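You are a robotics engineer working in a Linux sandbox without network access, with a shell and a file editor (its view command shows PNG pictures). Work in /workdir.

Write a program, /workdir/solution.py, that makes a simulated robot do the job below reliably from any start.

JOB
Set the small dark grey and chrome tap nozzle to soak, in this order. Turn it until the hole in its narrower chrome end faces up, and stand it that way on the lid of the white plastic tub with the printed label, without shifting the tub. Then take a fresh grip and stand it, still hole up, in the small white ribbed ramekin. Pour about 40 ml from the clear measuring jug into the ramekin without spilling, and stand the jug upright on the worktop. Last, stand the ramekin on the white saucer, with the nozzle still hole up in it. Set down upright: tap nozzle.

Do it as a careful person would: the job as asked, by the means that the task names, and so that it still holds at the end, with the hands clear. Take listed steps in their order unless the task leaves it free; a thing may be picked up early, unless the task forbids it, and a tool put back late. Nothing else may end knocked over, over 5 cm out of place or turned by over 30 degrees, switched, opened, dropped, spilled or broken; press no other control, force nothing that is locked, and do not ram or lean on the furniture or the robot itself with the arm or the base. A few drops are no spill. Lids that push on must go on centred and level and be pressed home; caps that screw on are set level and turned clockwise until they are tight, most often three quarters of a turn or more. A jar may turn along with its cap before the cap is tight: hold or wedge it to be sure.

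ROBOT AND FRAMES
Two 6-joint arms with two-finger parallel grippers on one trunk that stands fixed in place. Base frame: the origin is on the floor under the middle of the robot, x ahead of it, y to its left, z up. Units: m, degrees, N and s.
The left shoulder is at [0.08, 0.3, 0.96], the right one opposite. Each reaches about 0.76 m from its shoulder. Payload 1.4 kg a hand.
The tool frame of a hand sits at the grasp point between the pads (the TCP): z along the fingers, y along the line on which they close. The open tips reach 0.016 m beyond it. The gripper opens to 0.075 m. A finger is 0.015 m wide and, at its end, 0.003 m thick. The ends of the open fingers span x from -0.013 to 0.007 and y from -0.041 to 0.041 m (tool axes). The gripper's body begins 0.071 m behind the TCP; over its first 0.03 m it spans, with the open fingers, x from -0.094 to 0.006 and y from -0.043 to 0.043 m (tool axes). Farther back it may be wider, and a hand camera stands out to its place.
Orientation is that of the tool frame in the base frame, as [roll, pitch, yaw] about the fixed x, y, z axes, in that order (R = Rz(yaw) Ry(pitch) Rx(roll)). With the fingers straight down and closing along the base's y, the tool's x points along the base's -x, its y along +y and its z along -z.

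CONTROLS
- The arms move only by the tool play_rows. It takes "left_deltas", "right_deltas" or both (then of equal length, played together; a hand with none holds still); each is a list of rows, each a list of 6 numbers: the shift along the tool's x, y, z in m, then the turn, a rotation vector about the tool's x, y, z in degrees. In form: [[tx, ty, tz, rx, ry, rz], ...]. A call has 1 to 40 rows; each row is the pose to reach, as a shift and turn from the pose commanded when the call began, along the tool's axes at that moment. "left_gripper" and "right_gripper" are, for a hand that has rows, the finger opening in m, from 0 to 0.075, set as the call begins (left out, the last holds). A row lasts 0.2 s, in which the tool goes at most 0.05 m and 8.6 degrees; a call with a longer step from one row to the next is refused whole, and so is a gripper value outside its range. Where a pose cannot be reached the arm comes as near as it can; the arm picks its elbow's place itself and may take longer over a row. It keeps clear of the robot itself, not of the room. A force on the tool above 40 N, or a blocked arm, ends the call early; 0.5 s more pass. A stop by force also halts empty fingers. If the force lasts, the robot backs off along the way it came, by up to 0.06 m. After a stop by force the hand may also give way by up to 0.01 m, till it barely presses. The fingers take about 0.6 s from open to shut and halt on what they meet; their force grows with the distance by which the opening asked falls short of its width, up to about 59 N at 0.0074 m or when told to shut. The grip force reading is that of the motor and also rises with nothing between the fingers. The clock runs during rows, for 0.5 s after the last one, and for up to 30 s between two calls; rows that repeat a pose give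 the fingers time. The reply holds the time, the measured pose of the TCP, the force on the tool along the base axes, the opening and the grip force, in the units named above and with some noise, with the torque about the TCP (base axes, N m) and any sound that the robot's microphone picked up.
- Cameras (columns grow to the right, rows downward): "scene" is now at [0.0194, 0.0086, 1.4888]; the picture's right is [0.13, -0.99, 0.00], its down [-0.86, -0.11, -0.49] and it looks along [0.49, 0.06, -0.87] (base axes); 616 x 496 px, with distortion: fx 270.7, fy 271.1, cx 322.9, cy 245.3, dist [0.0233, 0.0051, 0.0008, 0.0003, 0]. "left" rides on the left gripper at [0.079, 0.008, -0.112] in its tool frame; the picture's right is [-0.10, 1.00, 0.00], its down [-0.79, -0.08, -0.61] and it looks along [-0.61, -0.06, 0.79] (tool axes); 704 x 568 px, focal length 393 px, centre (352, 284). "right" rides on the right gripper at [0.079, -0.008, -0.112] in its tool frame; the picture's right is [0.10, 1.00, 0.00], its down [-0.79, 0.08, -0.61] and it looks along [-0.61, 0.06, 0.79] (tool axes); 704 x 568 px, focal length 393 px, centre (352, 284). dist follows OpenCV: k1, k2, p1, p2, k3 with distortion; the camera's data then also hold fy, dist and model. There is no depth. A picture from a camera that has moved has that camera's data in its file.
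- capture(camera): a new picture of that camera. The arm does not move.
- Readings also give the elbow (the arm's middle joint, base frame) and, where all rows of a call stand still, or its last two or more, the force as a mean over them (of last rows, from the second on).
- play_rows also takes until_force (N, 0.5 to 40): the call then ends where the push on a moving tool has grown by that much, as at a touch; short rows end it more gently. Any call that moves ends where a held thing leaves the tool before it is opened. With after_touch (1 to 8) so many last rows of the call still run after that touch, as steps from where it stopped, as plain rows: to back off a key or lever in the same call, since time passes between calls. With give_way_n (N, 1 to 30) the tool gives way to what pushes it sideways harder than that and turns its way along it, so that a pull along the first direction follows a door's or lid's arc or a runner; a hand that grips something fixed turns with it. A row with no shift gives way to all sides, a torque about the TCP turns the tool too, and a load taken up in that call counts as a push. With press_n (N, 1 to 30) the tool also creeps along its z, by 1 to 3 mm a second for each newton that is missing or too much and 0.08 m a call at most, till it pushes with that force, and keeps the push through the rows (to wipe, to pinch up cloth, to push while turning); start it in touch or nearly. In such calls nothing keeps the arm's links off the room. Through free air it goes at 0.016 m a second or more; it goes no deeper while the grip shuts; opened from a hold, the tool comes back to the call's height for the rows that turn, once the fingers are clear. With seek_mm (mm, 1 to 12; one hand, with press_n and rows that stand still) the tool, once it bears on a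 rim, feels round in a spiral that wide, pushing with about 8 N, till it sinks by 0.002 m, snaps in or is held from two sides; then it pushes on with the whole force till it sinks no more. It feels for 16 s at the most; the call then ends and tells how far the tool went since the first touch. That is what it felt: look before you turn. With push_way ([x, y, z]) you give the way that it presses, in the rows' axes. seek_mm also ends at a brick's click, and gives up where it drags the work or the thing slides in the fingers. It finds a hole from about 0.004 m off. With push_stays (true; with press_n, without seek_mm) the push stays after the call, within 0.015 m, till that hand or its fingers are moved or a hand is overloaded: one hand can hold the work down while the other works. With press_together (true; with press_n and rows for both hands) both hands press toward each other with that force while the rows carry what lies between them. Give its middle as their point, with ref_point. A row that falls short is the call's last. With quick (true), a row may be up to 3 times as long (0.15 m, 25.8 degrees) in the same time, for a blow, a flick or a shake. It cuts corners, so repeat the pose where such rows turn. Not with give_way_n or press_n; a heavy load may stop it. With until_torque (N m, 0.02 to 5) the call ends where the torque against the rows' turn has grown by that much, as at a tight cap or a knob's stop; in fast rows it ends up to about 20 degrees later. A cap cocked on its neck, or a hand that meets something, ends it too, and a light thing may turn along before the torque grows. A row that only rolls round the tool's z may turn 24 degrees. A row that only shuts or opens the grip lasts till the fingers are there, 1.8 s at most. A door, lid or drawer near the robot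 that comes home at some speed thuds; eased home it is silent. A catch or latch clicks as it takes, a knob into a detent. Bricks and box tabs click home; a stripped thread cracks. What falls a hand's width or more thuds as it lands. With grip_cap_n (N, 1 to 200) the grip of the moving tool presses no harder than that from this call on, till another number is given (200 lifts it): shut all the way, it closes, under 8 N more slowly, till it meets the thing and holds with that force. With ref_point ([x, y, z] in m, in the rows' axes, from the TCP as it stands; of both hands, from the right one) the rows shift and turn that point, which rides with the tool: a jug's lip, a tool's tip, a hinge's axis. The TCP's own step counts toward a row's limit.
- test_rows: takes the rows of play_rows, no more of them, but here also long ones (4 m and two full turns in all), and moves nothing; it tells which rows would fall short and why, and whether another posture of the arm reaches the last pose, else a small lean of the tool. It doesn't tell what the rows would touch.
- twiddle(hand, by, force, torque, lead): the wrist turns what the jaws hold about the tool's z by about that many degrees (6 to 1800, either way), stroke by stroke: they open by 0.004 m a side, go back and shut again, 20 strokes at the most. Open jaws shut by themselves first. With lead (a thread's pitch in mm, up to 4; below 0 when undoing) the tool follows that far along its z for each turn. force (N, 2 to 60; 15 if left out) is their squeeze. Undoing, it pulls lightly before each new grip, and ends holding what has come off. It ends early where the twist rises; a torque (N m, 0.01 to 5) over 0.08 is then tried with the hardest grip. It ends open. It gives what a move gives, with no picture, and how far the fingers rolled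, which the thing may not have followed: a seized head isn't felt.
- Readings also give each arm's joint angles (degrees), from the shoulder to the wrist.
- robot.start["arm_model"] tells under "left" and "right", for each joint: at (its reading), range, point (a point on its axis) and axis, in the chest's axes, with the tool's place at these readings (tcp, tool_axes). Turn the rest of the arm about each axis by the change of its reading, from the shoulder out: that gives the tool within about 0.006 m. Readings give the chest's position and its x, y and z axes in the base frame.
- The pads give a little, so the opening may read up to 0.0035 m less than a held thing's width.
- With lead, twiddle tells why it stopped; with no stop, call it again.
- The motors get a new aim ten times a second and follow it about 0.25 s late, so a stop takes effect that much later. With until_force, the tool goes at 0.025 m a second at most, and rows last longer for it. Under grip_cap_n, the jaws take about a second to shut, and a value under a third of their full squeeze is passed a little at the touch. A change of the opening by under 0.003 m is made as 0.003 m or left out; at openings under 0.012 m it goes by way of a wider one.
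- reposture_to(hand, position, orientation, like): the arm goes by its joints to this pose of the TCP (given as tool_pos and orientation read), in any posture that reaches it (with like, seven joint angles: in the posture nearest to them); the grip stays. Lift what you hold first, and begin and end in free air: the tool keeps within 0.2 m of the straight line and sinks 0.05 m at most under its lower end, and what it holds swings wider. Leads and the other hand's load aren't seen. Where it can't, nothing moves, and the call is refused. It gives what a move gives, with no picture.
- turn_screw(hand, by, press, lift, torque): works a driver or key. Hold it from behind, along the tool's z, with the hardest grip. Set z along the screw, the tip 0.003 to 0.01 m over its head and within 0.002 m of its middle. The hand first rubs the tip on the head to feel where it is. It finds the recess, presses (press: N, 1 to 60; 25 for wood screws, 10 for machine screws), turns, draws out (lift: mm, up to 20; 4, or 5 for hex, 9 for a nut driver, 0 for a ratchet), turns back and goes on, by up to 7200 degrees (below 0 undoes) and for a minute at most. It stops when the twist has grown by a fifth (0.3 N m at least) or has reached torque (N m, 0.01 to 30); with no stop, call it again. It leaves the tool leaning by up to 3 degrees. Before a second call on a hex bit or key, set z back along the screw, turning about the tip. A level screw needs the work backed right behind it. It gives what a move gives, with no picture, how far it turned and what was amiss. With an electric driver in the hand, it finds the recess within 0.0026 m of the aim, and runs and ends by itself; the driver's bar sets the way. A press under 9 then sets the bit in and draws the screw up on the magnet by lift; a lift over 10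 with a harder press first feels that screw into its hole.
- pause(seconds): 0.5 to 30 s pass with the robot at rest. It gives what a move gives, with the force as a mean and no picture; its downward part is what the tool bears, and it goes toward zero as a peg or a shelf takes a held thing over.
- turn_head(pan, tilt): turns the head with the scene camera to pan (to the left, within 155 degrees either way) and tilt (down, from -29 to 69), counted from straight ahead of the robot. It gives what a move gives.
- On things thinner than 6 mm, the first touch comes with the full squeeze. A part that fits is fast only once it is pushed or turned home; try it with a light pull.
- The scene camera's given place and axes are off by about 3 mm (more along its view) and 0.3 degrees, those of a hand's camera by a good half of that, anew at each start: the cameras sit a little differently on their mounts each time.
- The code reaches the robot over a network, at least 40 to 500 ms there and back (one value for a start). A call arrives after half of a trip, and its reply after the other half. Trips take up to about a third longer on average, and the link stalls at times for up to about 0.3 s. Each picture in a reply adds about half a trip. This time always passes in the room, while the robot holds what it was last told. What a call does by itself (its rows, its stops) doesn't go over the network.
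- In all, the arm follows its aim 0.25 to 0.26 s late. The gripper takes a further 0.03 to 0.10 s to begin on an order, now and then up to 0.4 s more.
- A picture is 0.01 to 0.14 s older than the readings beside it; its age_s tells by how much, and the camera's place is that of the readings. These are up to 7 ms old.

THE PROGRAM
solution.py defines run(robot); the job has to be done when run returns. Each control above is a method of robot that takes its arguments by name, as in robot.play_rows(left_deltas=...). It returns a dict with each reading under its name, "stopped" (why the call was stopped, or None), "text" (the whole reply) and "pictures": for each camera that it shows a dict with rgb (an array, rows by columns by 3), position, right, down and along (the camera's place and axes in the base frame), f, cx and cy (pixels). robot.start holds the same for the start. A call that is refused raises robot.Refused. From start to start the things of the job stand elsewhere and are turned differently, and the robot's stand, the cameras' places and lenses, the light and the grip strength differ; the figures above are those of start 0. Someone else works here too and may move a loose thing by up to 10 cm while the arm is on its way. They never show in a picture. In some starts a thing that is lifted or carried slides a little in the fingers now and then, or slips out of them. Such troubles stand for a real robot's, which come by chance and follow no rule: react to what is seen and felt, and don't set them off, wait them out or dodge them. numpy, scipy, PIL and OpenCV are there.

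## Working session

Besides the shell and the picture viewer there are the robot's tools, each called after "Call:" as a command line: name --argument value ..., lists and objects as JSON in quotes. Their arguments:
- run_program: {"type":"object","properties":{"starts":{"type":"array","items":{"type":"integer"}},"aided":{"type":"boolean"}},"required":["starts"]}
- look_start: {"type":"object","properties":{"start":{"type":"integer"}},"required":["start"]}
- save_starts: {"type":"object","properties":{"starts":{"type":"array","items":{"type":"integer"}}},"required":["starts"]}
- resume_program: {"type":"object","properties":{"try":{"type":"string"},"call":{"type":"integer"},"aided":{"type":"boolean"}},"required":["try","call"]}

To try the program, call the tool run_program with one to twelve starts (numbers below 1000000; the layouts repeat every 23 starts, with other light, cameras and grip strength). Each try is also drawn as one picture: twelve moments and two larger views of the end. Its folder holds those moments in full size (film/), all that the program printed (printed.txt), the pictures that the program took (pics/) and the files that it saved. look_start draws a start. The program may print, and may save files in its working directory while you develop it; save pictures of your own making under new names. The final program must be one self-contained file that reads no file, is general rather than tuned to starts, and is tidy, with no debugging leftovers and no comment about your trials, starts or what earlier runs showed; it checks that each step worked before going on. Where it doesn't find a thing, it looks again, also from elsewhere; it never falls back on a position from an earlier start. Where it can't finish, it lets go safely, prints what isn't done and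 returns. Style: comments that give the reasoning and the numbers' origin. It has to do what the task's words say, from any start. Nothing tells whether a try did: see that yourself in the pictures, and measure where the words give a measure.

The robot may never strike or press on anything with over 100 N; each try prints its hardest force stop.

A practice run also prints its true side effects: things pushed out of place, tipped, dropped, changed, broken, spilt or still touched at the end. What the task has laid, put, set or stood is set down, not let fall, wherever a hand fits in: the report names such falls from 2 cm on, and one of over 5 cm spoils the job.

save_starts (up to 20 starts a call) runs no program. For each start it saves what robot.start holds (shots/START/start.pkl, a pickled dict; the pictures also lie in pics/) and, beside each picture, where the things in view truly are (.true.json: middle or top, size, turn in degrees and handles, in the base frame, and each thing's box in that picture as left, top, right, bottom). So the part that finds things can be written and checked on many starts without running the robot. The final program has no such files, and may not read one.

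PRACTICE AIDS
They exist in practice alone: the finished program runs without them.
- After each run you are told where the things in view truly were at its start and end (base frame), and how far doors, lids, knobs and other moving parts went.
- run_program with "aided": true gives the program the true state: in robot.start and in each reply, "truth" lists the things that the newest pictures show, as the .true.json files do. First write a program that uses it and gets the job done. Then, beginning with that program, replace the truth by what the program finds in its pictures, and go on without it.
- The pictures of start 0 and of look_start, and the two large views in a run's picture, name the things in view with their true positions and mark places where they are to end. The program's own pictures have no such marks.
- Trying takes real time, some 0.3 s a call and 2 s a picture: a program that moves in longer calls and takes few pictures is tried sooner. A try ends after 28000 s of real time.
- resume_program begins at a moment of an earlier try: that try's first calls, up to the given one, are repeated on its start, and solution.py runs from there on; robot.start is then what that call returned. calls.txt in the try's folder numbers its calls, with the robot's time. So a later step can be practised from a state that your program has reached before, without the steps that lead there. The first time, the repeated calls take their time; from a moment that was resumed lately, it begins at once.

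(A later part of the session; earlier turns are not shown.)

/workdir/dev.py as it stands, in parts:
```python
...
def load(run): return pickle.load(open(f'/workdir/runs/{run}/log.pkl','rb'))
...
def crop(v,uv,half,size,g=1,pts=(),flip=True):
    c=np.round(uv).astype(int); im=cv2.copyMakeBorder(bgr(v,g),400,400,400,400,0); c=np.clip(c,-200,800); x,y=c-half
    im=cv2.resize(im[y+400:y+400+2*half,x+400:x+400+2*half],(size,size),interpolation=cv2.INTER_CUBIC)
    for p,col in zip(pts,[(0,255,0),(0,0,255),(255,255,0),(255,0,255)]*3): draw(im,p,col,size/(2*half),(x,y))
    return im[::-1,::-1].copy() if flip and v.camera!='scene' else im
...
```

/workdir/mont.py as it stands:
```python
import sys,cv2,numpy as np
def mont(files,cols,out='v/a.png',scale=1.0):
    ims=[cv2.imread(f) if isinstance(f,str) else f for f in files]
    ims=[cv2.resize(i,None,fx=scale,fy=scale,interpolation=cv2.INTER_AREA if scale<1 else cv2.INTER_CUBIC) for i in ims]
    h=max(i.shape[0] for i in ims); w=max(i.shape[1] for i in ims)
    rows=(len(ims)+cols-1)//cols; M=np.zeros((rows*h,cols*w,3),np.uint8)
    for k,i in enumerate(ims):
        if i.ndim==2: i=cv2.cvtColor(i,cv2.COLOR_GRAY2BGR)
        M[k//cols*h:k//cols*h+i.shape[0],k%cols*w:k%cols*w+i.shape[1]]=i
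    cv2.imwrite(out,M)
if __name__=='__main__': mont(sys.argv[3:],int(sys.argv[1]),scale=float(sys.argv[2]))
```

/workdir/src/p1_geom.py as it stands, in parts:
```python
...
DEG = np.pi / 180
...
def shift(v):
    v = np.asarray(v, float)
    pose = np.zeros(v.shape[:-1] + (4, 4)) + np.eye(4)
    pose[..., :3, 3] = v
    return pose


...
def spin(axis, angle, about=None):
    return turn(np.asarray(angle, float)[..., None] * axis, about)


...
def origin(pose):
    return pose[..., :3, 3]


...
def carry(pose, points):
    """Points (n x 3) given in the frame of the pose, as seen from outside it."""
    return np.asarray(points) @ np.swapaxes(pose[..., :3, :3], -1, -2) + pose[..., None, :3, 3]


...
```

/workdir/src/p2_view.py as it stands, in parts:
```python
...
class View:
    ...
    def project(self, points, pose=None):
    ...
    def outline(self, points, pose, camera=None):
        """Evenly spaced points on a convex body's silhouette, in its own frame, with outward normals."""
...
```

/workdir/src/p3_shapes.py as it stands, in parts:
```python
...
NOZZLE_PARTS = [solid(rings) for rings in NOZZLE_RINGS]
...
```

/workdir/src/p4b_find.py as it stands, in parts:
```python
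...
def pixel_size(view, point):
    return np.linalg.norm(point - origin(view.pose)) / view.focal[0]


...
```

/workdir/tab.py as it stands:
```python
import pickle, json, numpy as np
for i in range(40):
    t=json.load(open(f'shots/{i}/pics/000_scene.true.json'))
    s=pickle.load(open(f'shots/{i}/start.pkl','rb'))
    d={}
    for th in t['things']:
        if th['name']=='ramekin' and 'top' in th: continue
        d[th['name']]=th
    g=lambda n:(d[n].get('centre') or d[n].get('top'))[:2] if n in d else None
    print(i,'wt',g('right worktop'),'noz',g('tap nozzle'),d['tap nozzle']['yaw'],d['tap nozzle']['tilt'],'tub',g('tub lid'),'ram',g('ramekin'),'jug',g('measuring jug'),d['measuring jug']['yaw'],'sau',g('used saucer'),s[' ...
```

```bash
cd /workdir && cat src/p4b_find.py src/p5_motion.py harness.py e4.py dev.py
```

```text
# ---------------------------------------------------------------- finding things
# An outline is swept over many places for a rough score; the best few are then fitted properly.

def places_about(middle, half, step):
    """A level grid of places; `half` is its half width, or a pair of them."""
    x, y = grid(*(np.arange(-h, h + step / 2, step) for h in np.broadcast_to(half, 2)))
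    return middle + np.column_stack([x, y, 0 * x])


def pixel_size(view, point):
    return np.linalg.norm(point - origin(view.pose)) / view.focal[0]


def slopes(view, sigma):
    """Steps in brightness as a field of gradients, scaled so that a doubling gives about 0.3."""
    smooth = blur(np.log(view.grey + 20), sigma) * sigma
    return np.dstack([np.gradient(smooth, axis=1), np.gradient(smooth, axis=0)]) * view.free[..., None]


def ridges(view, sigma):
    """Thin light lines as a field that gives their strength when dotted with squares(normal)."""
    down, right = np.gradient(blur(np.log(view.grey + 20), sigma))
    field = -sigma ** 2 * np.dstack([np.gradient(right, axis=1), np.gradient(right, axis=0), np.gradient(down, axis=0)])
    return field * (view.free / (1 + (sigma * np.hypot(down, right) / 0.06) ** 2))[..., None]  # a step is no line


def squares(normals):
    x, y = np.moveaxis(normals, -1, 0)
    return np.stack([x * x, 2 * x * y, y * y], -1)


def loop_normals(uv):
    return across(np.roll(uv, -1, 0) - np.roll(uv, 1, 0))


def sweep(view, field, points, weights, places, cap):
    """The mean response of an outline at each place; the cap keeps a few strong edges from winning."""
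    return np.concatenate([np.clip((sample(field, view.project(points + chunk[:, None])) * weights).sum(-1),
                                   -cap, cap).mean(-1) / cap
                           for chunk in np.array_split(places, len(places) // 10000 + 1)])


def peaks(places, score, count, apart):
    score, found = score.copy(), []
    for _ in range(count):
        found.append(places[score.argmax()])
        score[np.linalg.norm(places - found[-1], axis=1) < apart] = -np.inf
    return found


def find_white(world, view, name, middle, half):
    """Seek a white thing on the worktop. Tells whether it was found."""
    step = 0.004
    places = places_about(middle, half, step)
    for other in set(world.floor) & set(RINGS) - {name}:  # it can't stand inside another
        apart = RINGS[name][0][0] + RINGS[other][0][0] - 0.01
        places = places[np.linalg.norm((places - world.where(other))[:, :2], axis=1) > apart]
    top = circle(*RINGS[name][-1], 32)
    field = slopes(view, max(1.2, 0.7 * step / pixel_size(view, middle)))
    score = sweep(view, field, top, loop_normals(view.project(top + middle)), places, 0.2)
    best = 0.75, None  # a new place needs better proof than a known one
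    for place in peaks(places, score, 6, 0.02):
        if not view.in_front(top + place):
            continue
        start = np.append(np.zeros(6), place)
        spread = np.diag(np.append(six(0.002, 0.1 * DEG), [0.01] * 3) ** 2)
        z, _, support = fit(lambda z: world.traces(view, [name], z), start, spread, (8, 5, 3, 3))
        if share(support, name, 26) > best[0]:
            best = share(support, name, 26), z[6:8]
    if best[1] is not None:
        world.put(name, best[1])
    return best[1] is not None


# ---- the jug: its rim shows as a thin light line, its scale as red print

def rim_trace(view, pose_of, z):
    def pixels(z):
        return view.project(carry(pose_of(z), JUG_RIM))

    uv = pixels(z)
    clear = sample(view.free, uv) > 0
    return Trace("rim", view, lambda z: pixels(z)[clear], loop_normals(uv)[clear], "line", 5.0)


def find_rim(view, middle, half):
    """The place of the jug's foot that suits its round rim best, and a score from 0 to 1."""
    step = 0.0025
    places = places_about(middle, half, step)
    rim = circle(JUG_RADIUS, JUG_HEIGHT, 48)
    field = ridges(view, max(0.9, 0.6 * step / pixel_size(view, middle + JUG_HEIGHT * Z)))
    score = sweep(view, field, rim, squares(loop_normals(view.project(rim + middle))), places, 0.02)
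    return places[score.argmax()], score.max()


TURNS = np.arange(-180, 180, 4) * DEG


def turn_votes(view, foot):
    """For each of TURNS, how strongly spout, handle and scale speak for it, in standard deviations."""
    poses = shift(foot) @ spin(Z, TURNS)
    field = ridges(view, max(0.9, 0.001 / pixel_size(view, foot)))

    def lines(points):
        uv = view.project(carry(poses, points))
        normals = across(np.gradient(uv, axis=1).reshape(-1, 2)).reshape(uv.shape)
        return np.clip((sample(field, uv) * squares(normals)).sum(-1), -0.03, 0.03).mean(-1)

    bulge = JUG_RIM[np.abs(AROUND) < 1.3 * SPOUT_WIDTH]
    spout = lines(bulge) - lines(unit(bulge * [1, 1, 0]) * JUG_RADIUS + JUG_HEIGHT * Z)
    red, green, blue = np.moveaxis(np.log(view.rgb + 20), -1, 0)
    redness = red - np.maximum(green, blue)
    redness = np.clip(redness - blur(redness, 6) - 0.04, 0, 0.15) * view.free
    around, height = grid(np.arange(-110, -69, 2) * DEG, np.arange(0.02, 0.125, 0.002))
    marks = level(around) * np.interp(height, [0, JUG_HEIGHT], [JUG_FOOT, JUG_RADIUS])[:, None] + height[:, None] * Z
    scale = sample(redness, view.project(carry(poses, marks))).mean(-1)
    return spout, scale


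# ---------------------------------------------------------------- moving

BRISK, CALM, GENTLE = (0.03, 6 * DEG), (0.012, 3 * DEG), (0.004, 1.5 * DEG)  # the most that a row goes
PARKED = np.array([-85, -10, 85, 70, 90, 0]) * DEG  # swung outward, out of the head's view
ALOFT = WORKTOP + 0.2  # a hand above this clears the jug, the tallest thing about


class Trouble(Exception):
    """A step did not work out; the text tells why."""


def paced(path, pace):
    """Rows along a path of poses, which speed up and slow down smoothly."""
    steps = difference(path[1:], path[:-1])
    costs = np.maximum(np.linalg.norm(steps[:, :3], axis=1) / pace[0], np.linalg.norm(steps[:, 3:], axis=1) / pace[1])
    walked = np.append(0, np.cumsum(costs + 1e-9))
    ramp = min(3, int(walked[-1]))  # rows of speeding up, and as many of slowing down
    count = int(np.ceil(walked[-1])) + ramp
    speeds = np.minimum(np.minimum(np.arange(1, count + 1), np.arange(count, 0, -1)), ramp + 1)
    places = np.interp(np.cumsum(speeds) / speeds.sum() * walked[-1], walked, np.arange(len(path)))
    before = np.minimum(places.astype(int), len(steps) - 1)
    return nudge(path[before], steps[before] * (places - before)[:, None])


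class Rig:
    """The robot, moved in true poses: the world model turns them into what the arms should read."""

    def __init__(self, robot):
        self.robot = robot
        self.readings = dict(robot.start)
        self.world = World({hand: inverse(self.read(hand)) @ View(hand, robot.start["pictures"][hand]).given
                            for hand in SIDE})
        self.held = {}  # hand: (name of the thing, its pose in the tool frame)

    def call(self, control, **arguments):
        reply = getattr(self.robot, control)(**arguments)
        self.readings.update(reply)
        return reply

    def q(self, hand):
        return np.array(self.readings[hand + "_joint angles"])[JOINTS] * DEG

    def gap(self, hand):
        return self.readings[hand + "_finger_gap"]

    def read(self, hand):
        angles = np.array(self.readings[hand + "_orientation"]) * DEG
        return shift(self.readings[hand + "_tool_pos"]) @ spin(Z, angles[2]) @ spin(Y, angles[1]) @ spin(X, angles[0])

    def tool(self, hand):
        return self.world.arm(hand, self.q(hand))[0]

    # ---- rows

    def play(self, hand, joint_path, pace, **options):
        """Run through joint readings. Returns why the robot stopped early, if it did."""
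        # Rows count from the last command, which lies off the measured pose by the arm's sag and
        # friction. Counting them from the measured pose carries that lead along.
        base = forward(hand, self.q(hand))[0]
        rows = paced(np.concatenate([base[None], forward(hand, joint_path)[0]]), pace)
        for first in range(0, len(rows), 40):
            deltas = inverse(base) @ rows[first:first + 40]
            options[hand + "_deltas"] = np.hstack([origin(deltas), rotvec_of(deltas) / DEG]).tolist()
            stopped = self.call("play_rows", **options)["stopped"]
            if stopped:
                return stopped
            base = base @ deltas[-1]
        return None

    def follow(self, hand, path, pace=CALM, **options):
        if self.world.ease(hand, path).min() < -3 * DEG:
            raise Trouble(f"the {hand} arm can't reach where it has to")
        return self.play(hand, self.world.readings_for(hand, path)[0], pace, **options)

    def slide(self, hand, goal, pace=CALM, **options):
        """Go straight to a pose."""
        return self.follow(hand, blend(self.tool(hand), goal, 9)[1:], pace, **options)

    def settle(self, hand, goal, within=0.002, tries=4):
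        """Correct what sag and friction leave of the way to a pose."""
        for _ in range(tries):
            miss = difference(goal, self.tool(hand))
            if np.linalg.norm(miss[:3]) < within and np.linalg.norm(miss[3:]) < within / 0.1:
                break
            self.slide(hand, goal, GENTLE)

    def grip(self, hand, gap, force=200, rows=3):
        self.call("play_rows", **{hand + "_deltas": [[0.0] * 6] * rows, hand + "_gripper": gap, "grip_cap_n": force})

    # ---- ways through the room

    def room_along(self, hand, joint_path):
        """The clearance of the arm, the hand and its load at each step of a way."""
        tool, joints = self.world.arm(hand, joint_path)
        parts = hand_balls(self.gap(hand))
        if hand in self.held:
            name, hold = self.held[hand]
            parts = np.vstack([parts, np.column_stack([carry(hold, LOADS[name][:, :3]), LOADS[name][:, 3]])])
        return np.minimum(self.world.room(carry(tool, parts[:, :3]), parts[:, 3]), self.world.room(*arm_balls(joints)))

    def raised(self, hand, q, height):
        """The posture with the shoulder tipped back until the whole hand is above a height."""
        steps = np.arange(0, max(q[1] - LOWEST[1] - 8 * DEG, DEG), 2 * DEG)
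        postures = q - steps[:, None] * np.eye(6)[1]
        parts = hand_balls(OPEN)
        lowest = (carry(self.world.arm(hand, postures)[0], parts[:, :3])[..., 2] - parts[:, 3]).min(-1)
        return postures[np.argmax(np.minimum(lowest, height))]

    def swing(self, hand, goal, pace=BRISK, **options):
        """Go by the joints to a posture, lifting the arm over whatever is in the way."""
        start = self.q(hand)
        best = None
        for height in (0, ALOFT - 0.06, ALOFT, ALOFT + 0.06):
            corners = [start, self.raised(hand, start, height), self.raised(hand, goal, height), goal]
            path = np.vstack([np.linspace(a, b, 25) for a, b in zip(corners, corners[1:])])
            room = self.room_along(hand, path)
            # Keep 4 cm clear, but for the way out of and into a tighter place.
            gone = np.append(0, np.cumsum(np.abs(np.diff(path, axis=0)).max(1)))
            wanted = np.minimum(0.04, np.minimum(room[0] + 0.08 * gone, room[-1] + 0.08 * (gone[-1] - gone)))
            lack = (wanted - room).max()
            if best is None or lack < best[0]:
                best = lack, path
            if lack < 0.004:
                break
        stopped = self.play(hand, best[1], pace, **options)
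        if stopped:
            raise Trouble(f"the {hand} arm was stopped: {stopped}")

    def travel(self, hand, goal, pace=BRISK, **options):
        self.swing(hand, self.world.readings_for(hand, goal)[0], pace, **options)

    def park(self, hand):
        if np.abs(self.q(hand) - PARKED).max() > 10 * DEG:
            self.swing(hand, PARKED)

    # ---- pictures

    def view(self, camera, picture=None):
        """A new picture, with the robot's own parts masked out."""
        view = View(camera, picture or self.call("capture", camera=camera)["pictures"][camera])
        view.q = None if camera == "scene" else self.q(camera)
        view.pose = self.world.camera(view, self.world.x)
        for hand in SIDE:
            tool, joints = self.world.arm(hand, self.q(hand))
            parts = [carry(tool, part) for part in hand_parts(self.gap(hand))]
            if hand != camera:
                cube = 0.045 * np.stack(grid([-1, 1], [-1, 1], [-1, 1]), -1)
                chain = [arm_base(hand), *joints, origin(tool @ shift([-0.044, 0, -0.11]))]
                parts += [np.vstack([a + cube, b + cube]) for a, b in zip(chain, chain[1:])]
            for part in parts:
                view.free &= 1 - view.cover(part, 5)
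        return view


# ---- development harness (not part of the final program)
import pickle, traceback
np.set_printoptions(precision=4,suppress=True,linewidth=200)
class Logged:
    def __init__(s,robot): s.r=robot; s.start=robot.start; s.Refused=robot.Refused; s.log=[('start',{},s.strip(robot.start))]; s.last=dict(robot.start); s.notes=[]
    def strip(s,r):
        r=dict(r); r.pop('text',None)
        if r.get('pictures'): r['pictures']={c:{k:v for k,v in p.items() if k!='rgb'} for c,p in r['pictures'].items()}
        return r
    def __getattr__(s,name):
        def f(**kw):
            r=getattr(s.r,name)(**kw); s.log.append((name,kw,s.strip(r))); s.last.update(r); return r
        return f
    def tru(s,name,src=None):
        t=[x for x in (src or s.last)['truth'] if x['name']==name and (name=='used saucer' or 'centre' in x)]
        return t[0] if t else None
    def show(s,*names):
        return ' '.join(f"{n.split()[-1]}:{t['centre']} y{t['yaw']} t{t['tilt']}"+str({k:v for k,v in t.items() if k not in('name','centre','yaw','tilt','size','foot_top_z','handles')} or '') for n in names for t in [s.tru(n)] if t)
def logged(job):
    def run(robot):
        L=Logged(robot)
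        try: job(L)
        except Exception: traceback.print_exc(file=__import__('sys').stdout)
        finally: pickle.dump((L.log,L.notes),open('log.pkl','wb'))
    return run
def aided_setup(L):
    rig=Rig(L); W=rig.world
    for n,t in (('bowl','noodle bowl'),('tub','tub lid'),('ramekin','ramekin'),('saucer','used saucer')):
        t=L.tru(t) or L.tru('tap nozzle'); W.put(n,(t.get('centre') or t['top'])[:2])
    j=L.tru('measuring jug'); yaw=j['yaw']*DEG; W.put('jug',np.r_[(np.array(j['centre'])-.0145*level(np.array(yaw)))[:2],yaw])
    return rig
def vantage(rig,hand,target,distance,azs=None,pitches=(24,30,36,42,48),ray=(-.28,0,.96)):
    W=rig.world; a0=azimuth_of(target-arm_base(hand))
    az,pit=grid(a0+np.array([0,-15,15,-30,30])*DEG if azs is None else azs,np.array(pitches)*DEG)
    P=shift(target)@pointing(az,pit)@shift(-origin(W.mounts[hand])-distance*np.array(ray))
    ok=(W.ease(hand,P)>6*DEG)&(W.clearance(hand,P,OPEN)>.03); cost=pit+.3*abs(wrap(az-az[0]))+100*~ok
    if not ok.any(): print('no vantage',hand,target,distance)
    return P[cost.argmin()]
def job(L):
    rig=aided_setup(L); W=rig.world
    def P(*a): print(len(L.log)-1,*a)
    def err(h,g): d=difference(g,rig.tool(h)); return f"err {(d[:3]*1e3).round(1)} {(d[3:]/DEG).round(1)} F {L.last[h+'_force']} T {L.last[h+'_ft_torque']}"
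    for h in SIDE: rig.play(h,np.linspace(rig.q(h),rig.raised(h,rig.q(h),ALOFT),9),BRISK); rig.park(h)
    rig.call('turn_head',pan=0,tilt=52); P(W.see(rig.view('scene')))
    for h in SIDE:
        v=View(h,rig.call('capture',camera=h)['pictures'][h]); P(W.see_fingers(v,rig.gap(h)))
    h='left'
    for tgt,d in ((W.where('ramekin')+[.04,0,.03],.36),(W.where('jug')+[0,-.03,.1],.3)):
        g=vantage(rig,h,tgt,d); rig.travel(h,g); v=rig.view(h); P(err(h,g),W.see(v))
    def tr(z):
        px=lambda z:v.project(carry(W.standing('jug',z),JUG_RIM)); uv=px(z)
        return [Trace('jug',v,px,across(np.roll(uv,-1,0)-np.roll(uv,1,0)),'line',6)]
    z0=W.x[W.slot['jug']]; z,c,s=fit(tr,z0,np.diag([.005,.005,.05])**2,(12,8,5,3,3)); P('jug',z-z0,s); W.put('jug',z)
    J=W.pose('jug'); G=shift([.094,0,.1])@pointing(-90*DEG,60*DEG)@shift([0,0,.006])
    rig.travel(h,J@G@shift([0,0,-.07]),left_gripper=.03); rig.settle(h,J@G@shift([0,0,-.05])); P(err(h,J@G@shift([0,0,-.05]))); v=rig.view(h); P(W.see(v))
    rig.slide(h,J@G@shift([0,0,-.012])); P(err(h,J@G@shift([0,0,-.012]))); rig.slide(h,J@G,GENTLE); P(err(h,J@G)); rig.settle(h,J@G); P(err(h,J@G)); rig.view(h)
    rig.grip(h,0.0,rows=5); P('gap',rig.gap(h),L.last['left_gripper_force'],err(h,J@G),L.show('measuring jug')); rig.view(h)
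    hold=inverse(rig.tool(h))@J; W.floor.pop('jug'); rig.held[h]=('jug',hold)
    r='right'
    for tgt,d in ((W.where('ramekin')+[.04,0,.03],.4),(W.where('ramekin')+[0,0,.03],.25)):
        g=vantage(rig,r,tgt,d,azs=np.array([75,60,90,45])*DEG,pitches=(0,6,12,18,24,30,36)); rig.travel(r,g); v=rig.view(r); P(err(r,g),W.see(v))
    def jugerr():
        E=rig.tool(h)@hold; c=origin(E@shift([.0145,0,.0725])); t=L.tru('measuring jug')
        return f"jug true-est {((t['centre']-c)*1e3).round(0)} tilt {t['tilt']} est {angle_between(E[:3,2],Z)/DEG:.1f} yaw {t['yaw']}"
    g=shift(.06*Z)@J@inverse(hold); P(rig.slide(h,g,GENTLE),err(h,g),jugerr()); rig.settle(h,g,.003); P(err(h,g),jugerr(),rig.gap(h)); rig.view(h); rig.view('scene')
    chi=-130*DEG
    def pour(tilt):
        lip=W.where('ramekin')+np.array([0,0,.08])-.012*level(np.array(chi))
        Q=shift(lip)@spin(Z,chi+np.pi)@spin(Y,-tilt)@shift(-LIP)
        low=(carry(Q,LOADS['jug'][:,:3])[...,2]).min(-1); return shift(np.maximum(WORKTOP+.06-low,0)[...,None]*Z)@Q@inverse(hold)
    g=pour(np.array(0.)); P(rig.slide(h,g),err(h,g),jugerr())
    g=pour(np.arange(0,61,5)*DEG); P(rig.follow(h,g,CALM),err(h,g[-1]),jugerr()); rig.settle(h,g[-1],.003); P(err(h,g[-1]),jugerr()); rig.view(h); rig.view('scene'); rig.view(r)
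    for t in range(66,85,2):
        g=pour(np.array(t*DEG)); rig.slide(h,g,(.004,.7*DEG)); rig.call('pause',seconds=1.0); P(t,err(h,g),jugerr(),L.show('ramekin')); rig.view(r)
        if t%4==2: rig.view(h)
    g=pour(np.arange(80,-1,-5)*DEG); rig.follow(h,g,CALM); rig.view(r)
    g=shift(.06*Z)@J@inverse(hold); rig.slide(h,g); P(err(h,g),jugerr())
    g=shift(-.012*Z)@J@inverse(hold); P(rig.slide(h,g,GENTLE,until_force=8),err(h,g),jugerr())
    rig.grip(h,.03,rows=5); P(err(h,g),L.show('measuring jug')); rig.slide(h,rig.tool(h)@shift([0,0,-.07])); P(L.show('measuring jug'))
run=logged(job)
import glob,pickle,json,sys,time
for f in sorted(glob.glob('/workdir/src/p*.py')): exec(compile(open(f).read(),f,'exec'))
from mont import mont
np.set_printoptions(precision=4,suppress=True,linewidth=170)
def draw(im,uv,col=(0,255,0),s=1,off=(0,0),r=1):
    for u,v in np.reshape(uv,(-1,2))-off:
        if abs(u)<5000 and abs(v)<5000: cv2.circle(im,(int(round((u+.5)*s-.5)),int(round((v+.5)*s-.5))),r,col,-1)
def bgr(v,g=1): return (255*(v.rgb[...,::-1]/255.)**g).astype(np.uint8).copy()
def load(run): return pickle.load(open(f'/workdir/runs/{run}/log.pkl','rb'))
def tru(r,name):
    t=[x for x in r['truth'] if x['name']==name and (name=='used saucer' or 'centre' in x)]
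    return t[0] if t else None
def crop(v,uv,half,size,g=1,pts=(),flip=True):
    c=np.round(uv).astype(int); im=cv2.copyMakeBorder(bgr(v,g),400,400,400,400,0); c=np.clip(c,-200,800); x,y=c-half
    im=cv2.resize(im[y+400:y+400+2*half,x+400:x+400+2*half],(size,size),interpolation=cv2.INTER_CUBIC)
    for p,col in zip(pts,[(0,255,0),(0,0,255),(255,255,0),(255,0,255)]*3): draw(im,p,col,size/(2*half),(x,y))
    return im[::-1,::-1].copy() if flip and v.camera!='scene' else im
NAMES={'bowl':'noodle bowl','tub':'tub lid','ramekin':'ramekin','saucer':'used saucer','jug':'measuring jug','nozzle':'tap nozzle'}
def tpos(r,n):
    t=tru(r,NAMES[n]) or (tru(r,'saucer') if n=='saucer' else None)
    return None if t is None else np.array(t.get('centre') or t['top'])
def readq(r,h): return np.array(r[h+'_joint angles'])[JOINTS]*DEG
def mkworld(r):
    return World({h:inverse(forward(h,readq(r,h))[0])@View(h,r['pictures'][h]).given for h in SIDE})
def mkview(W,r,mask=True):
    h=list(r['pictures'])[0]; v=View(h,r['pictures'][h])
    if h!='scene':
        v.q=readq(r,h); v.gap=r[h+'_finger_gap']
        if mask:
            for p in hand_parts(v.gap): v.free&=1-v.cover(p,5,W.mount(h))
    v.pose=W.camera(v,W.x)
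    return v
def shot(st): return pickle.load(open(f'/workdir/shots/{st}/start.pkl','rb'))
def shot_truth(st):
    T=json.load(open(glob.glob(f"/workdir/shots/{st}/**/*scene.true.json",recursive=True)[0])); return {'truth':T if isinstance(T,list) else T.get('things',T)}
def true_world(st):
    W=mkworld(shot(st)); T=shot_truth(st)
    for n in RINGS:
        p=tpos(T,n)
        if p is None: p=tpos(T,'nozzle')-[.005,-.002,0]
        W.put(n,p[:2])
    j=tru(T,'measuring jug'); yaw=j['yaw']*DEG; W.put('jug',np.r_[(np.array(j['centre'])-.0145*level(np.array(yaw)))[:2],yaw]); return W
def load2(run):
    """list of (control, args, merged reply with pictures)"""
    import os
    log,notes=pickle.load(open(f'/workdir/runs/{run}/log.pkl','rb')); fs=sorted(f for f in os.listdir(f'/workdir/runs/{run}/pics') if f.endswith('.png'))
    want=sum(len(r.get('pictures') or {}) for _,_,r in log); by={c:[f for f in fs if f.endswith(c+'.png')] for c in('left','right','scene')}
    for c in by:
        n=sum(c in (r.get('pictures') or {}) for _,_,r in log); by[c]=by[c][len(by[c])-n:]
    out=[];m={}
    for name,kw,r in log:
        for c,p in (r.get('pictures') or {}).items(): p['file']=f'/workdir/runs/{run}/pics/'+by[c].pop(0)
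        m={**m,**r,'pictures':r.get('pictures') or {}}; out.append((name,kw,m))
    return out,notes
def withpics(r):
    return {**r,'pictures':{c:{**p,'rgb':cv2.imread(p['file'])[...,::-1]} for c,p in r['pictures'].items()}}
def jugpose(t):
    return shift(t['centre'])@spin(Z,t['yaw']*DEG)@spin(Y,-t['tilt']*DEG)@shift([-.0145,0,-.0725])
```

```bash
cd /workdir; python3 tab.py; cat t17.py; cat t16.py; cat mont.py; ls runs
```

```text
0 wt [0.72, -0.15] noz [0.555, -0.302] 159.0 95 tub [0.483, -0.085] ram [0.42, 0.084] jug [0.507, 0.323] -115.0 sau [0.662, -0.02] [7.5, 60.7] [0.3032, 0.2999, 0.8921] 271
1 wt [0.72, -0.15] noz [0.555, -0.302] 159.0 95 tub [0.541, -0.116] ram [0.525, 0.018] jug [0.458, 0.299] -83.0 sau [0.68, 0.0] [8.7, 44.0] [0.2993, 0.2434, 0.885] 308
2 wt [0.72, -0.2] noz [0.555, -0.352] 159.0 95 tub [0.474, -0.095] ram [0.455, 0.087] jug [0.478, 0.292] 36.0 sau [0.716, -0.154] [-1.5, 60.2] [0.3067, 0.3026, 0.8851] 241
3 wt [0.72, -0.15] noz [0.555, -0.302] 159.0 95 tub [0.438, -0.038] ram [0.444, 0.13] jug [0.463, 0.309] 19.0 sau [0.66, 0.028] [6.7, 53.1] [0.2941, 0.3757, 0.8633] 299
4 wt [0.72, -0.15] noz [0.555, -0.302] 159.0 95 tub [0.443, -0.069] ram [0.549, 0.118] jug [0.474, 0.292] -33.0 sau [0.655, -0.065] [5.0, 56.3] [0.2985, 0.2464, 0.8841] 287
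5 wt [0.72, -0.15] noz [0.555, -0.302] 159.0 95 tub [0.418, -0.032] ram [0.552, 0.063] jug [0.496, 0.259] -100.0 sau [0.685, -0.087] [7.1, 50.7] [0.3069, 0.3003, 0.8855] 319
6 wt [0.72, -0.15] noz [0.555, -0.302] 159.0 95 tub [0.453, -0.133] ram [0.456, 0.061] jug [0.48, 0.291] 107.0 sau [0.66, -0.096] [3.7, 53.6] [0.3061, 0.303, 0.8854] 277
7 wt [0.72, -0.25] noz [0.555, -0.402] 159.0 95 tub [0.485, -0.18] ram [0.452, -0.045] jug [0.482, 0.192] -25.0 sau [0.732, -0.176] [2.9, 59.3] [0.3064, 0.2997, 0.8847] 277
8 wt [0.67, -0.2] noz [0.505, -0.352] 159.0 95 tub [0.432, -0.135] ram [0.434, -0.01] jug [0.441, 0.333] 58.0 sau [0.606, -0.025] [3.4, 47.5] [0.4853, 0.1961, 0.8888] 242
9 wt [0.67, -0.15] noz [0.505, -0.302] 159.0 95 tub [0.468, -0.109] ram [0.478, 0.028] jug [0.408, 0.275] -126.0 sau [0.63, 0.0] [6.4, 52.7] [0.4972, 0.3008, 0.8847] 243
10 wt [0.72, -0.15] noz [0.555, -0.302] 159.0 95 tub [0.424, -0.049] ram [0.428, 0.068] jug [0.486, 0.221] -157.0 sau [0.661, -0.03] [6.2, 58.5] [0.3065, 0.3, 0.8851] 322
11 wt [0.72, -0.15] noz [0.555, -0.302] 159.0 95 tub [0.537, -0.038] ram [0.416, 0.074] jug [0.472, 0.28] -160.0 sau [0.723, -0.094] [10.0, 53.8] [0.3783, 0.4089, 0.8855] 256
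12 wt [0.72, -0.15] noz [0.555, -0.302] 159.0 95 tub [0.499, -0.061] ram [0.453, 0.073] jug [0.446, 0.282] -68.0 sau [0.709, -0.077] [6.9, 47.6] [0.2369, 0.4624, 1.0344] 299
13 wt [0.72, -0.15] noz [0.555, -0.302] 159.0 95 tub [0.494, -0.118] ram [0.546, 0.066] jug [0.476, 0.331] 161.0 sau [0.68, 0.0] [10.9, 47.7] [0.2972, 0.246, 0.886] 303
14 wt [0.72, -0.2] noz [0.555, -0.352] 159.0 95 tub [0.486, -0.092] ram [0.485, 0.031] jug [0.489, 0.195] -165.0 sau [0.677, -0.099] [-0.1, 46.6] [0.3055, 0.3001, 0.8845] 272
15 wt [0.72, -0.15] noz [0.555, -0.302] 159.0 95 tub [0.464, -0.105] ram [0.457, 0.028] jug [0.477, 0.241] 166.0 sau [0.699, -0.094] [6.6, 49.7] [0.3786, 0.4074, 0.8863] 240
16 wt [0.72, -0.05] noz [0.555, -0.202] 159.0 95 tub [0.457, -0.028] ram [0.508, 0.109] jug [0.479, 0.277] 107.0 sau [0.672, 0.0] [4.3, 47.5] [0.3021, 0.3001, 0.8914] 270
17 wt [0.72, -0.15] noz [0.555, -0.302] 159.0 95 tub [0.534, -0.132] ram [0.423, 0.042] jug [0.531, 0.289] -89.0 sau [0.709, -0.055] [6.7, 48.1] [0.305, 0.2982, 0.8857] 297
18 wt [0.67, -0.15] noz [0.505, -0.302] 159.0 95 tub [0.438, -0.095] ram [0.491, 0.096] jug [0.431, 0.349] 124.0 sau [0.63, 0.0] [6.9, 45.3] [0.4825, 0.1976, 0.8878] 266
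19 wt [0.72, -0.15] noz [0.555, -0.302] 159.0 95 tub [0.532, -0.097] ram [0.52, 0.043] jug [0.5, 0.263] -60.0 sau [0.699, -0.057] [2.4, 54.6] [0.3066, 0.3014, 0.8848] 229
20 wt [0.72, -0.2] noz [0.555, -0.352] 159.0 95 tub [0.462, -0.181] ram [0.443, 0.022] jug [0.522, 0.233] -68.0 sau [0.627, -0.105] [1.0, 57.1] [0.3058, 0.2993, 0.8854] 313
21 wt [0.67, -0.25] noz [0.505, -0.402] 159.0 95 tub [0.378, -0.178] ram [0.413, -0.032] jug [0.452, 0.139] 85.0 sau [0.609, -0.099] [5.9, 46.3] [0.3975, 0.3032, 0.8852] 234
22 wt [0.72, -0.15] noz [0.555, -0.302] 159.0 95 tub [0.423, -0.109] ram [0.512, 0.054] jug [0.463, 0.276] 160.0 sau [0.709, -0.09] [13.3, 56.8] [0.3777, 0.4093, 0.8843] 233
23 wt [0.72, -0.15] noz [0.555, -0.302] 159.0 95 tub [0.483, -0.085] ram [0.42, 0.084] jug [0.507, 0.323] -115.0 sau [0.662, -0.02] [6.3, 51.3] [0.303, 0.2991, 0.8918] 303
24 wt [0.72, -0.15] noz [0.555, -0.302] 159.0 95 tub [0.541, -0.116] ram [0.525, 0.018] jug [0.458, 0.299] -83.0 sau [0.68, 0.0] [13.5, 59.8] [0.3, 0.2458, 0.8851] 228
25 wt [0.72, -0.2] noz [0.555, -0.352] 159.0 95 tub [0.474, -0.095] ram [0.455, 0.087] jug [0.478, 0.292] 37.0 sau [0.716, -0.154] [6.0, 58.0] [0.3065, 0.3002, 0.8853] 233
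26 wt [0.72, -0.15] noz [0.555, -0.302] 159.0 95 tub [0.438, -0.038] ram [0.444, 0.13] jug [0.46, 0.31] 19.0 sau [0.66, 0.028] [6.5, 47.5] [0.2928, 0.3784, 0.8636] 322
27 wt [0.72, -0.15] noz [0.555, -0.302] 159.0 95 tub [0.443, -0.069] ram [0.549, 0.118] jug [0.474, 0.292] -33.0 sau [0.655, -0.065] [9.2, 47.9] [0.2984, 0.2462, 0.884] 297
28 wt [0.72, -0.15] noz [0.555, -0.302] 159.0 95 tub [0.418, -0.032] ram [0.552, 0.063] jug [0.496, 0.259] -100.0 sau [0.685, -0.087] [10.8, 51.5] [0.3069, 0.2987, 0.8862] 297
29 wt [0.72, -0.15] noz [0.555, -0.302] 159.0 95 tub [0.453, -0.133] ram [0.456, 0.061] jug [0.48, 0.291] 107.0 sau [0.66, -0.096] [10.9, 52.1] [0.3059, 0.3003, 0.8853] 300
30 wt [0.72, -0.25] noz [0.555, -0.402] 159.0 95 tub [0.485, -0.18] ram [0.452, -0.045] jug [0.482, 0.192] -25.0 sau [0.732, -0.176] [-8.7, 59.5] [0.3064, 0.2997, 0.8847] 230
31 wt [0.67, -0.2] noz [0.505, -0.352] 159.0 95 tub [0.432, -0.135] ram [0.434, -0.01] jug [0.441, 0.333] 58.0 sau [0.606, -0.025] [2.3, 60.3] [0.4838, 0.1946, 0.884] 242
32 wt [0.67, -0.15] noz [0.505, -0.302] 159.0 95 tub [0.468, -0.109] ram [0.478, 0.028] jug [0.408, 0.275] -126.0 sau [0.63, 0.0] [8.6, 54.8] [0.4969, 0.3006, 0.8846] 312
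33 wt [0.72, -0.15] noz [0.555, -0.302] 159.0 95 tub [0.424, -0.049] ram [0.428, 0.068] jug [0.486, 0.221] -157.0 sau [0.661, -0.03] [8.8, 48.5] [0.3061, 0.3014, 0.8847] 263
34 wt [0.72, -0.15] noz [0.555, -0.302] 159.0 95 tub [0.537, -0.038] ram [0.416, 0.074] jug [0.472, 0.28] -160.0 sau [0.723, -0.094] [3.3, 55.8] [0.3786, 0.4096, 0.8856] 267
35 wt [0.72, -0.15] noz [0.555, -0.302] 159.0 95 tub [0.499, -0.061] ram [0.453, 0.073] jug [0.446, 0.282] -68.0 sau [0.709, -0.077] [6.4, 44.0] [0.2369, 0.4627, 1.0344] 320
36 wt [0.72, -0.15] noz [0.555, -0.302] 159.0 95 tub [0.494, -0.118] ram [0.546, 0.066] jug [0.476, 0.331] 161.0 sau [0.68, 0.0] [3.3, 53.1] [0.2983, 0.2463, 0.8863] 236
37 wt [0.72, -0.2] noz [0.555, -0.352] 159.0 95 tub [0.486, -0.092] ram [0.485, 0.031] jug [0.489, 0.195] -165.0 sau [0.677, -0.099] [4.5, 51.5] [0.3061, 0.2998, 0.8848] 304
38 wt [0.72, -0.15] noz [0.555, -0.302] 159.0 95 tub [0.464, -0.105] ram [0.457, 0.028] jug [0.477, 0.241] 166.0 sau [0.699, -0.094] [8.7, 56.6] [0.3778, 0.4092, 0.8861] 262
39 wt [0.72, -0.05] noz [0.555, -0.202] 159.0 95 tub [0.457, -0.028] ram [0.508, 0.109] jug [0.479, 0.277] 106.0 sau [0.672, 0.0] [10.2, 55.8] [0.3026, 0.2992, 0.8898] 255
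from dev import *
L,_=load2('007_start6'); W=mkworld(withpics(L[0][2])); r0=L[0][2]
for n in RINGS: W.put(n,tpos(r0,n)[:2]); s=W.slot[n]; W.covariance[s,s]=1e-8
ims=[]
for i,(name,kw,r) in enumerate(L):
    if name!='capture' or 'right' not in r['pictures'] or i>49: continue
    r=withpics(r)
    if i in(7,8): v=mkview(W,r,False); W.see_fingers(v,v.gap); continue
    v=mkview(W,r); s=W.see(v)
    if i<39: continue
    P=jugpose(tru(r,'measuring jug')); M=P@shift(JUG_HEIGHT*Z)
    po=lambda z:nudge(M,z)@shift(-JUG_HEIGHT*Z)
    z,c,sup=fit(lambda z:[rim_trace(v,po,z)],np.zeros(6),np.diag(six(.006,3*DEG)**2),(14,8,5,3,3)); print(i,sup,z[:3]*1e3,z[3:]/DEG,(carry(po(z),LIP[None])-carry(P,LIP[None]))*1e3)
    uv=v.project(carry(P,LIP[None]))[0]+[0,60]
    ims+=[crop(v,uv,110,600,.7),crop(v,uv,110,600,.7,[v.project(carry(po(z),JUG_RIM)),v.project(carry(P,JUG_RIM))])]
mont(ims[:6],3)
from dev import *
V=pickle.load(open('jugviews.pkl','rb')); ims=[]
for st,tag,v,t in V:
    if tag!='scene' or st not in (2,8): continue
    W=true_world(st)
    for n in RINGS: v.free&=1-v.cover(carry(W.pose(n),BODIES[n]),4)
    c,sc=find_rim(v,np.array([.55,0,WORKTOP]),(.2,.45)); im=bgr(v); im[v.free==0]//=2; draw(im,v.project(c+circle(JUG_RADIUS,JUG_HEIGHT,24)),r=0); ims.append(im[80:300])
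mont(ims,1,scale=2.5)
import sys,cv2,numpy as np
def mont(files,cols,out='v/a.png',scale=1.0):
    ims=[cv2.imread(f) if isinstance(f,str) else f for f in files]
    ims=[cv2.resize(i,None,fx=scale,fy=scale,interpolation=cv2.INTER_AREA if scale<1 else cv2.INTER_CUBIC) for i in ims]
    h=max(i.shape[0] for i in ims); w=max(i.shape[1] for i in ims)
    rows=(len(ims)+cols-1)//cols; M=np.zeros((rows*h,cols*w,3),np.uint8)
    for k,i in enumerate(ims):
        if i.ndim==2: i=cv2.cvtColor(i,cv2.COLOR_GRAY2BGR)
        M[k//cols*h:k//cols*h+i.shape[0],k%cols*w:k%cols*w+i.shape[1]]=i
    cv2.imwrite(out,M)
if __name__=='__main__': mont(sys.argv[3:],int(sys.argv[1]),scale=float(sys.argv[2]))
003_start0
004_start0
005_start0
005_start1
005_start7
006_start0
006_start1
006_start10
006_start2
006_start4
006_start6
006_start8
006_start9
007_start6
```

View /workdir/start0/pics/000_scene.png

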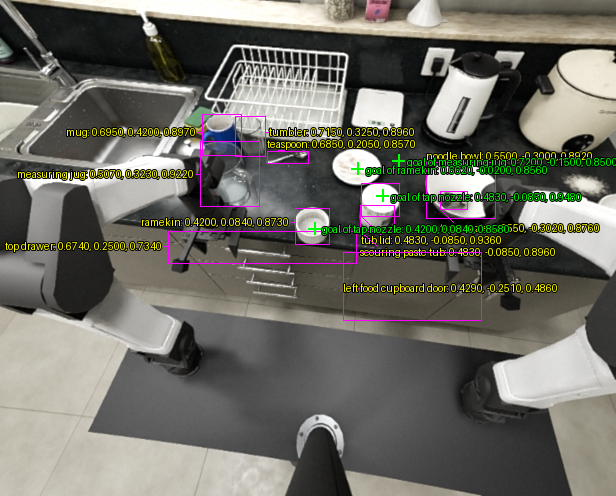

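View /workdir/runs/007_start6/film.png

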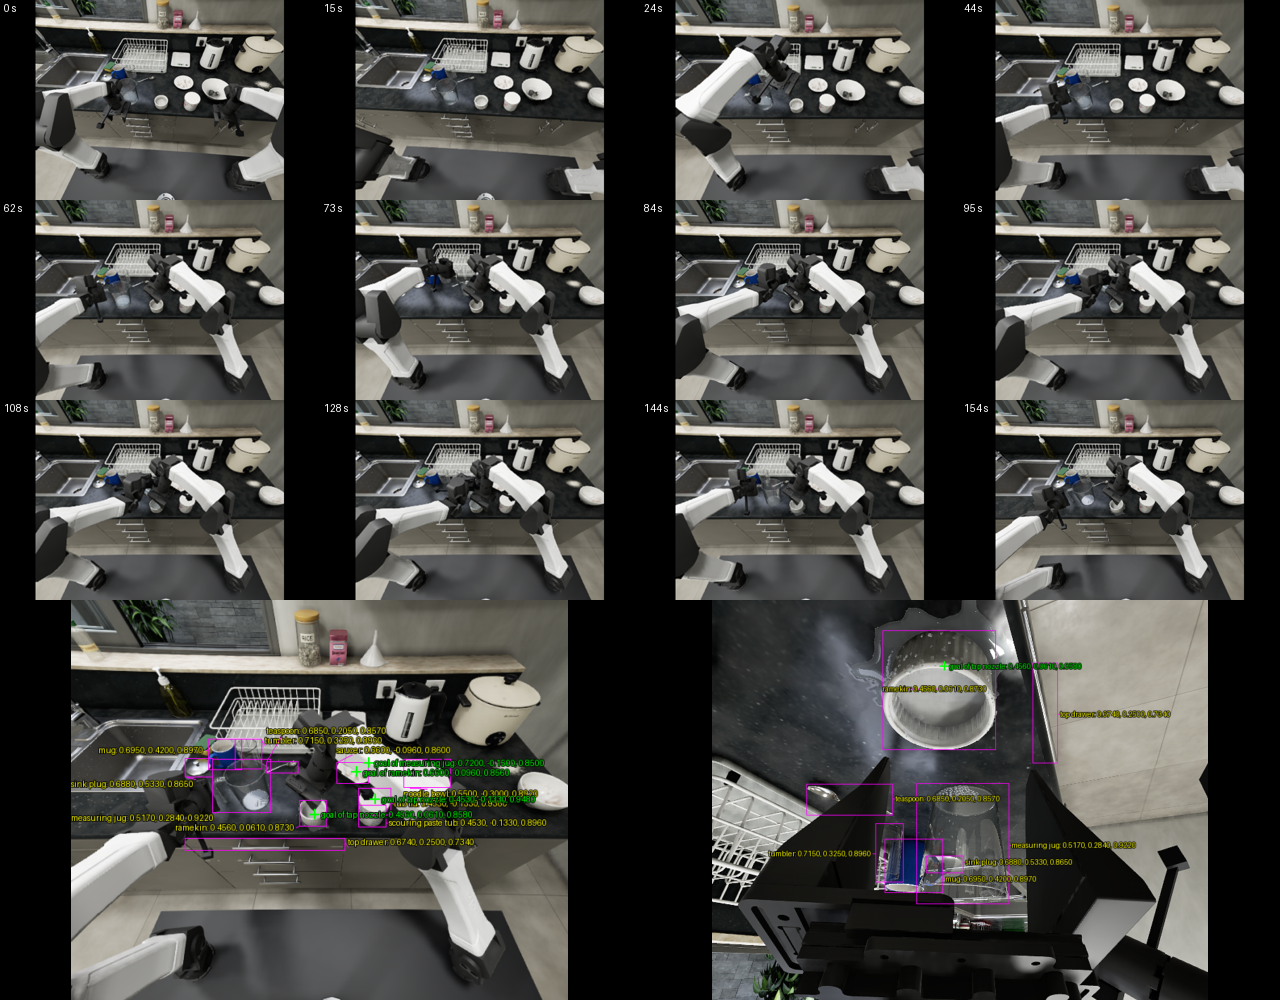

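```bash
cd /workdir && cat > t18.py <<'EOF'
from dev import *
V=pickle.load(open('nozviews.pkl','rb'))
print(len(V),[ (x[0],x[1]) if not isinstance(x[1],View) else x[0] for x in V]); print(V[0])
EOF
python3 t18.py; grep -l nozviews t*.py; cat t10.py
```

```text
6 ['005_start1', '005_start7', '005_start7', '004_start0', '004_start0', '004_start0']
('005_start1', <dev.View object at 0x7fc6e3d53a10>, array([ 0.555, -0.302,  0.876]))
t18.py
t9.py
from dev import *
# feasibility of jug grips
def grips():
    out=[];par=[]
    for th in np.r_[np.arange(30,151,15),-np.arange(30,151,15)]*DEG:
        for lean in np.arange(-60,61,15)*DEG:
            for flip in (0,np.pi):
                G=spin(Z,th)@shift([JUG_RADIUS,0,JUG_HEIGHT])@spin(Y,3.7*DEG)@shift([0,0,-.018])@pointing(np.pi/2,lean,flip)
                out.append(G);par.append(('rim',round(th/DEG),round(lean/DEG),int(flip>0)))
    for az in (90,-90,180):
        for pit in (30,45,60,75,90):
            for flip in (0,np.pi):
                out.append(shift([.094,0,.1])@pointing(az*DEG,pit*DEG,flip));par.append(('han',az,pit,int(flip>0)))
    return np.array(out),par
G,par=grips()
def pour(W,chi,tilt):
    lip=W.where('ramekin')+np.array([0,0,.085])-.022*level(chi)
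    P=shift(lip)@spin(Z,chi+np.pi)@spin(Y,-tilt)@shift(-LIP)
    low=(carry(P,LOADS['jug'][:,:3])[...,2]).min(-1); return shift(np.maximum(WORKTOP+.035-low,0)[...,None]*Z)@P
for st in range(23):
    W=true_world(st); J=W.pose('jug'); W.put('nozzle' if 0 else 'jug',W.x[W.slot['jug']]); res=[]
    for hand in SIDE:
        e=np.minimum(W.ease(hand,J@G),W.ease(hand,shift(.05*Z)@J@G)); c=W.clearance(hand,J@G,.03,('jug',))
        ok=np.where((e>5*DEG)&(c>.01))[0]
        if not len(ok): continue
        chi=np.arange(0,360,15)*DEG; tl=np.array([0,20,40,60,75,90])*DEG
        P=pour(W,chi[:,None]+0*tl,tl+0*chi[:,None]); rj=W.room(carry(P,LOADS['jug'][:,:3]),LOADS['jug'][:,3],('jug','ramekin')).min(-1)
        T=P[None]@G[ok][:,None,None]; e2=W.ease(hand,T).min(-1); c2=W.clearance(hand,T,.003,('jug',)).min(-1)
        sc=np.minimum(np.minimum(e2,e[ok,None])/DEG,np.minimum(c2,rj[None])*1000)
        for i in range(len(ok)):
            k=sc[i].argmax()
            if sc[i,k]>5: res.append((round(sc[i,k]),hand[0],par[ok[i]],round(wrap(chi[k])/DEG)))
    res.sort(reverse=True); print(st,round(W.x[W.slot['jug']][2]/DEG),len(res),[r for r in res if r[2][0]=='rim'][:2],[r for r in res if r[2][0]=='han'][:2])
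```

```bash
cd /workdir && cat > t18.py <<'EOF'
from dev import *
V=pickle.load(open('nozviews.pkl','rb')); ims=[]
N=shift([.555,-.302,.876])@spin(Z,-103*DEG)@spin(Y,95*DEG)@shift([0,0,-.029])
for run,v,c in V:
    P=shift(c-[.555,-.302,.876])@N
    print(run,v.camera,origin(v.pose)-c)
    h=int(.05/pixel_size(v,c))
    ims+=[crop(v,v.project(c[None])[0],h,400,.7),crop(v,v.project(c[None])[0],h,400,.7,[v.project(carry(P,v.outline(p,P)[0])) for p in NOZZLE_PARTS])]
mont(ims,4)
EOF
python3 t18.py
```

```text
005_start1 right [-0.1123  0.2746  0.3167]
005_start7 right [-0.0366  0.2291  0.337 ]
005_start7 right [-0.1177  0.3774  0.3215]
004_start0 right [-0.2135 -0.0096  0.2205]
004_start0 right [-0.1183 -0.0099  0.1509]
004_start0 right [-0.2057 -0.0092  0.2145]
```

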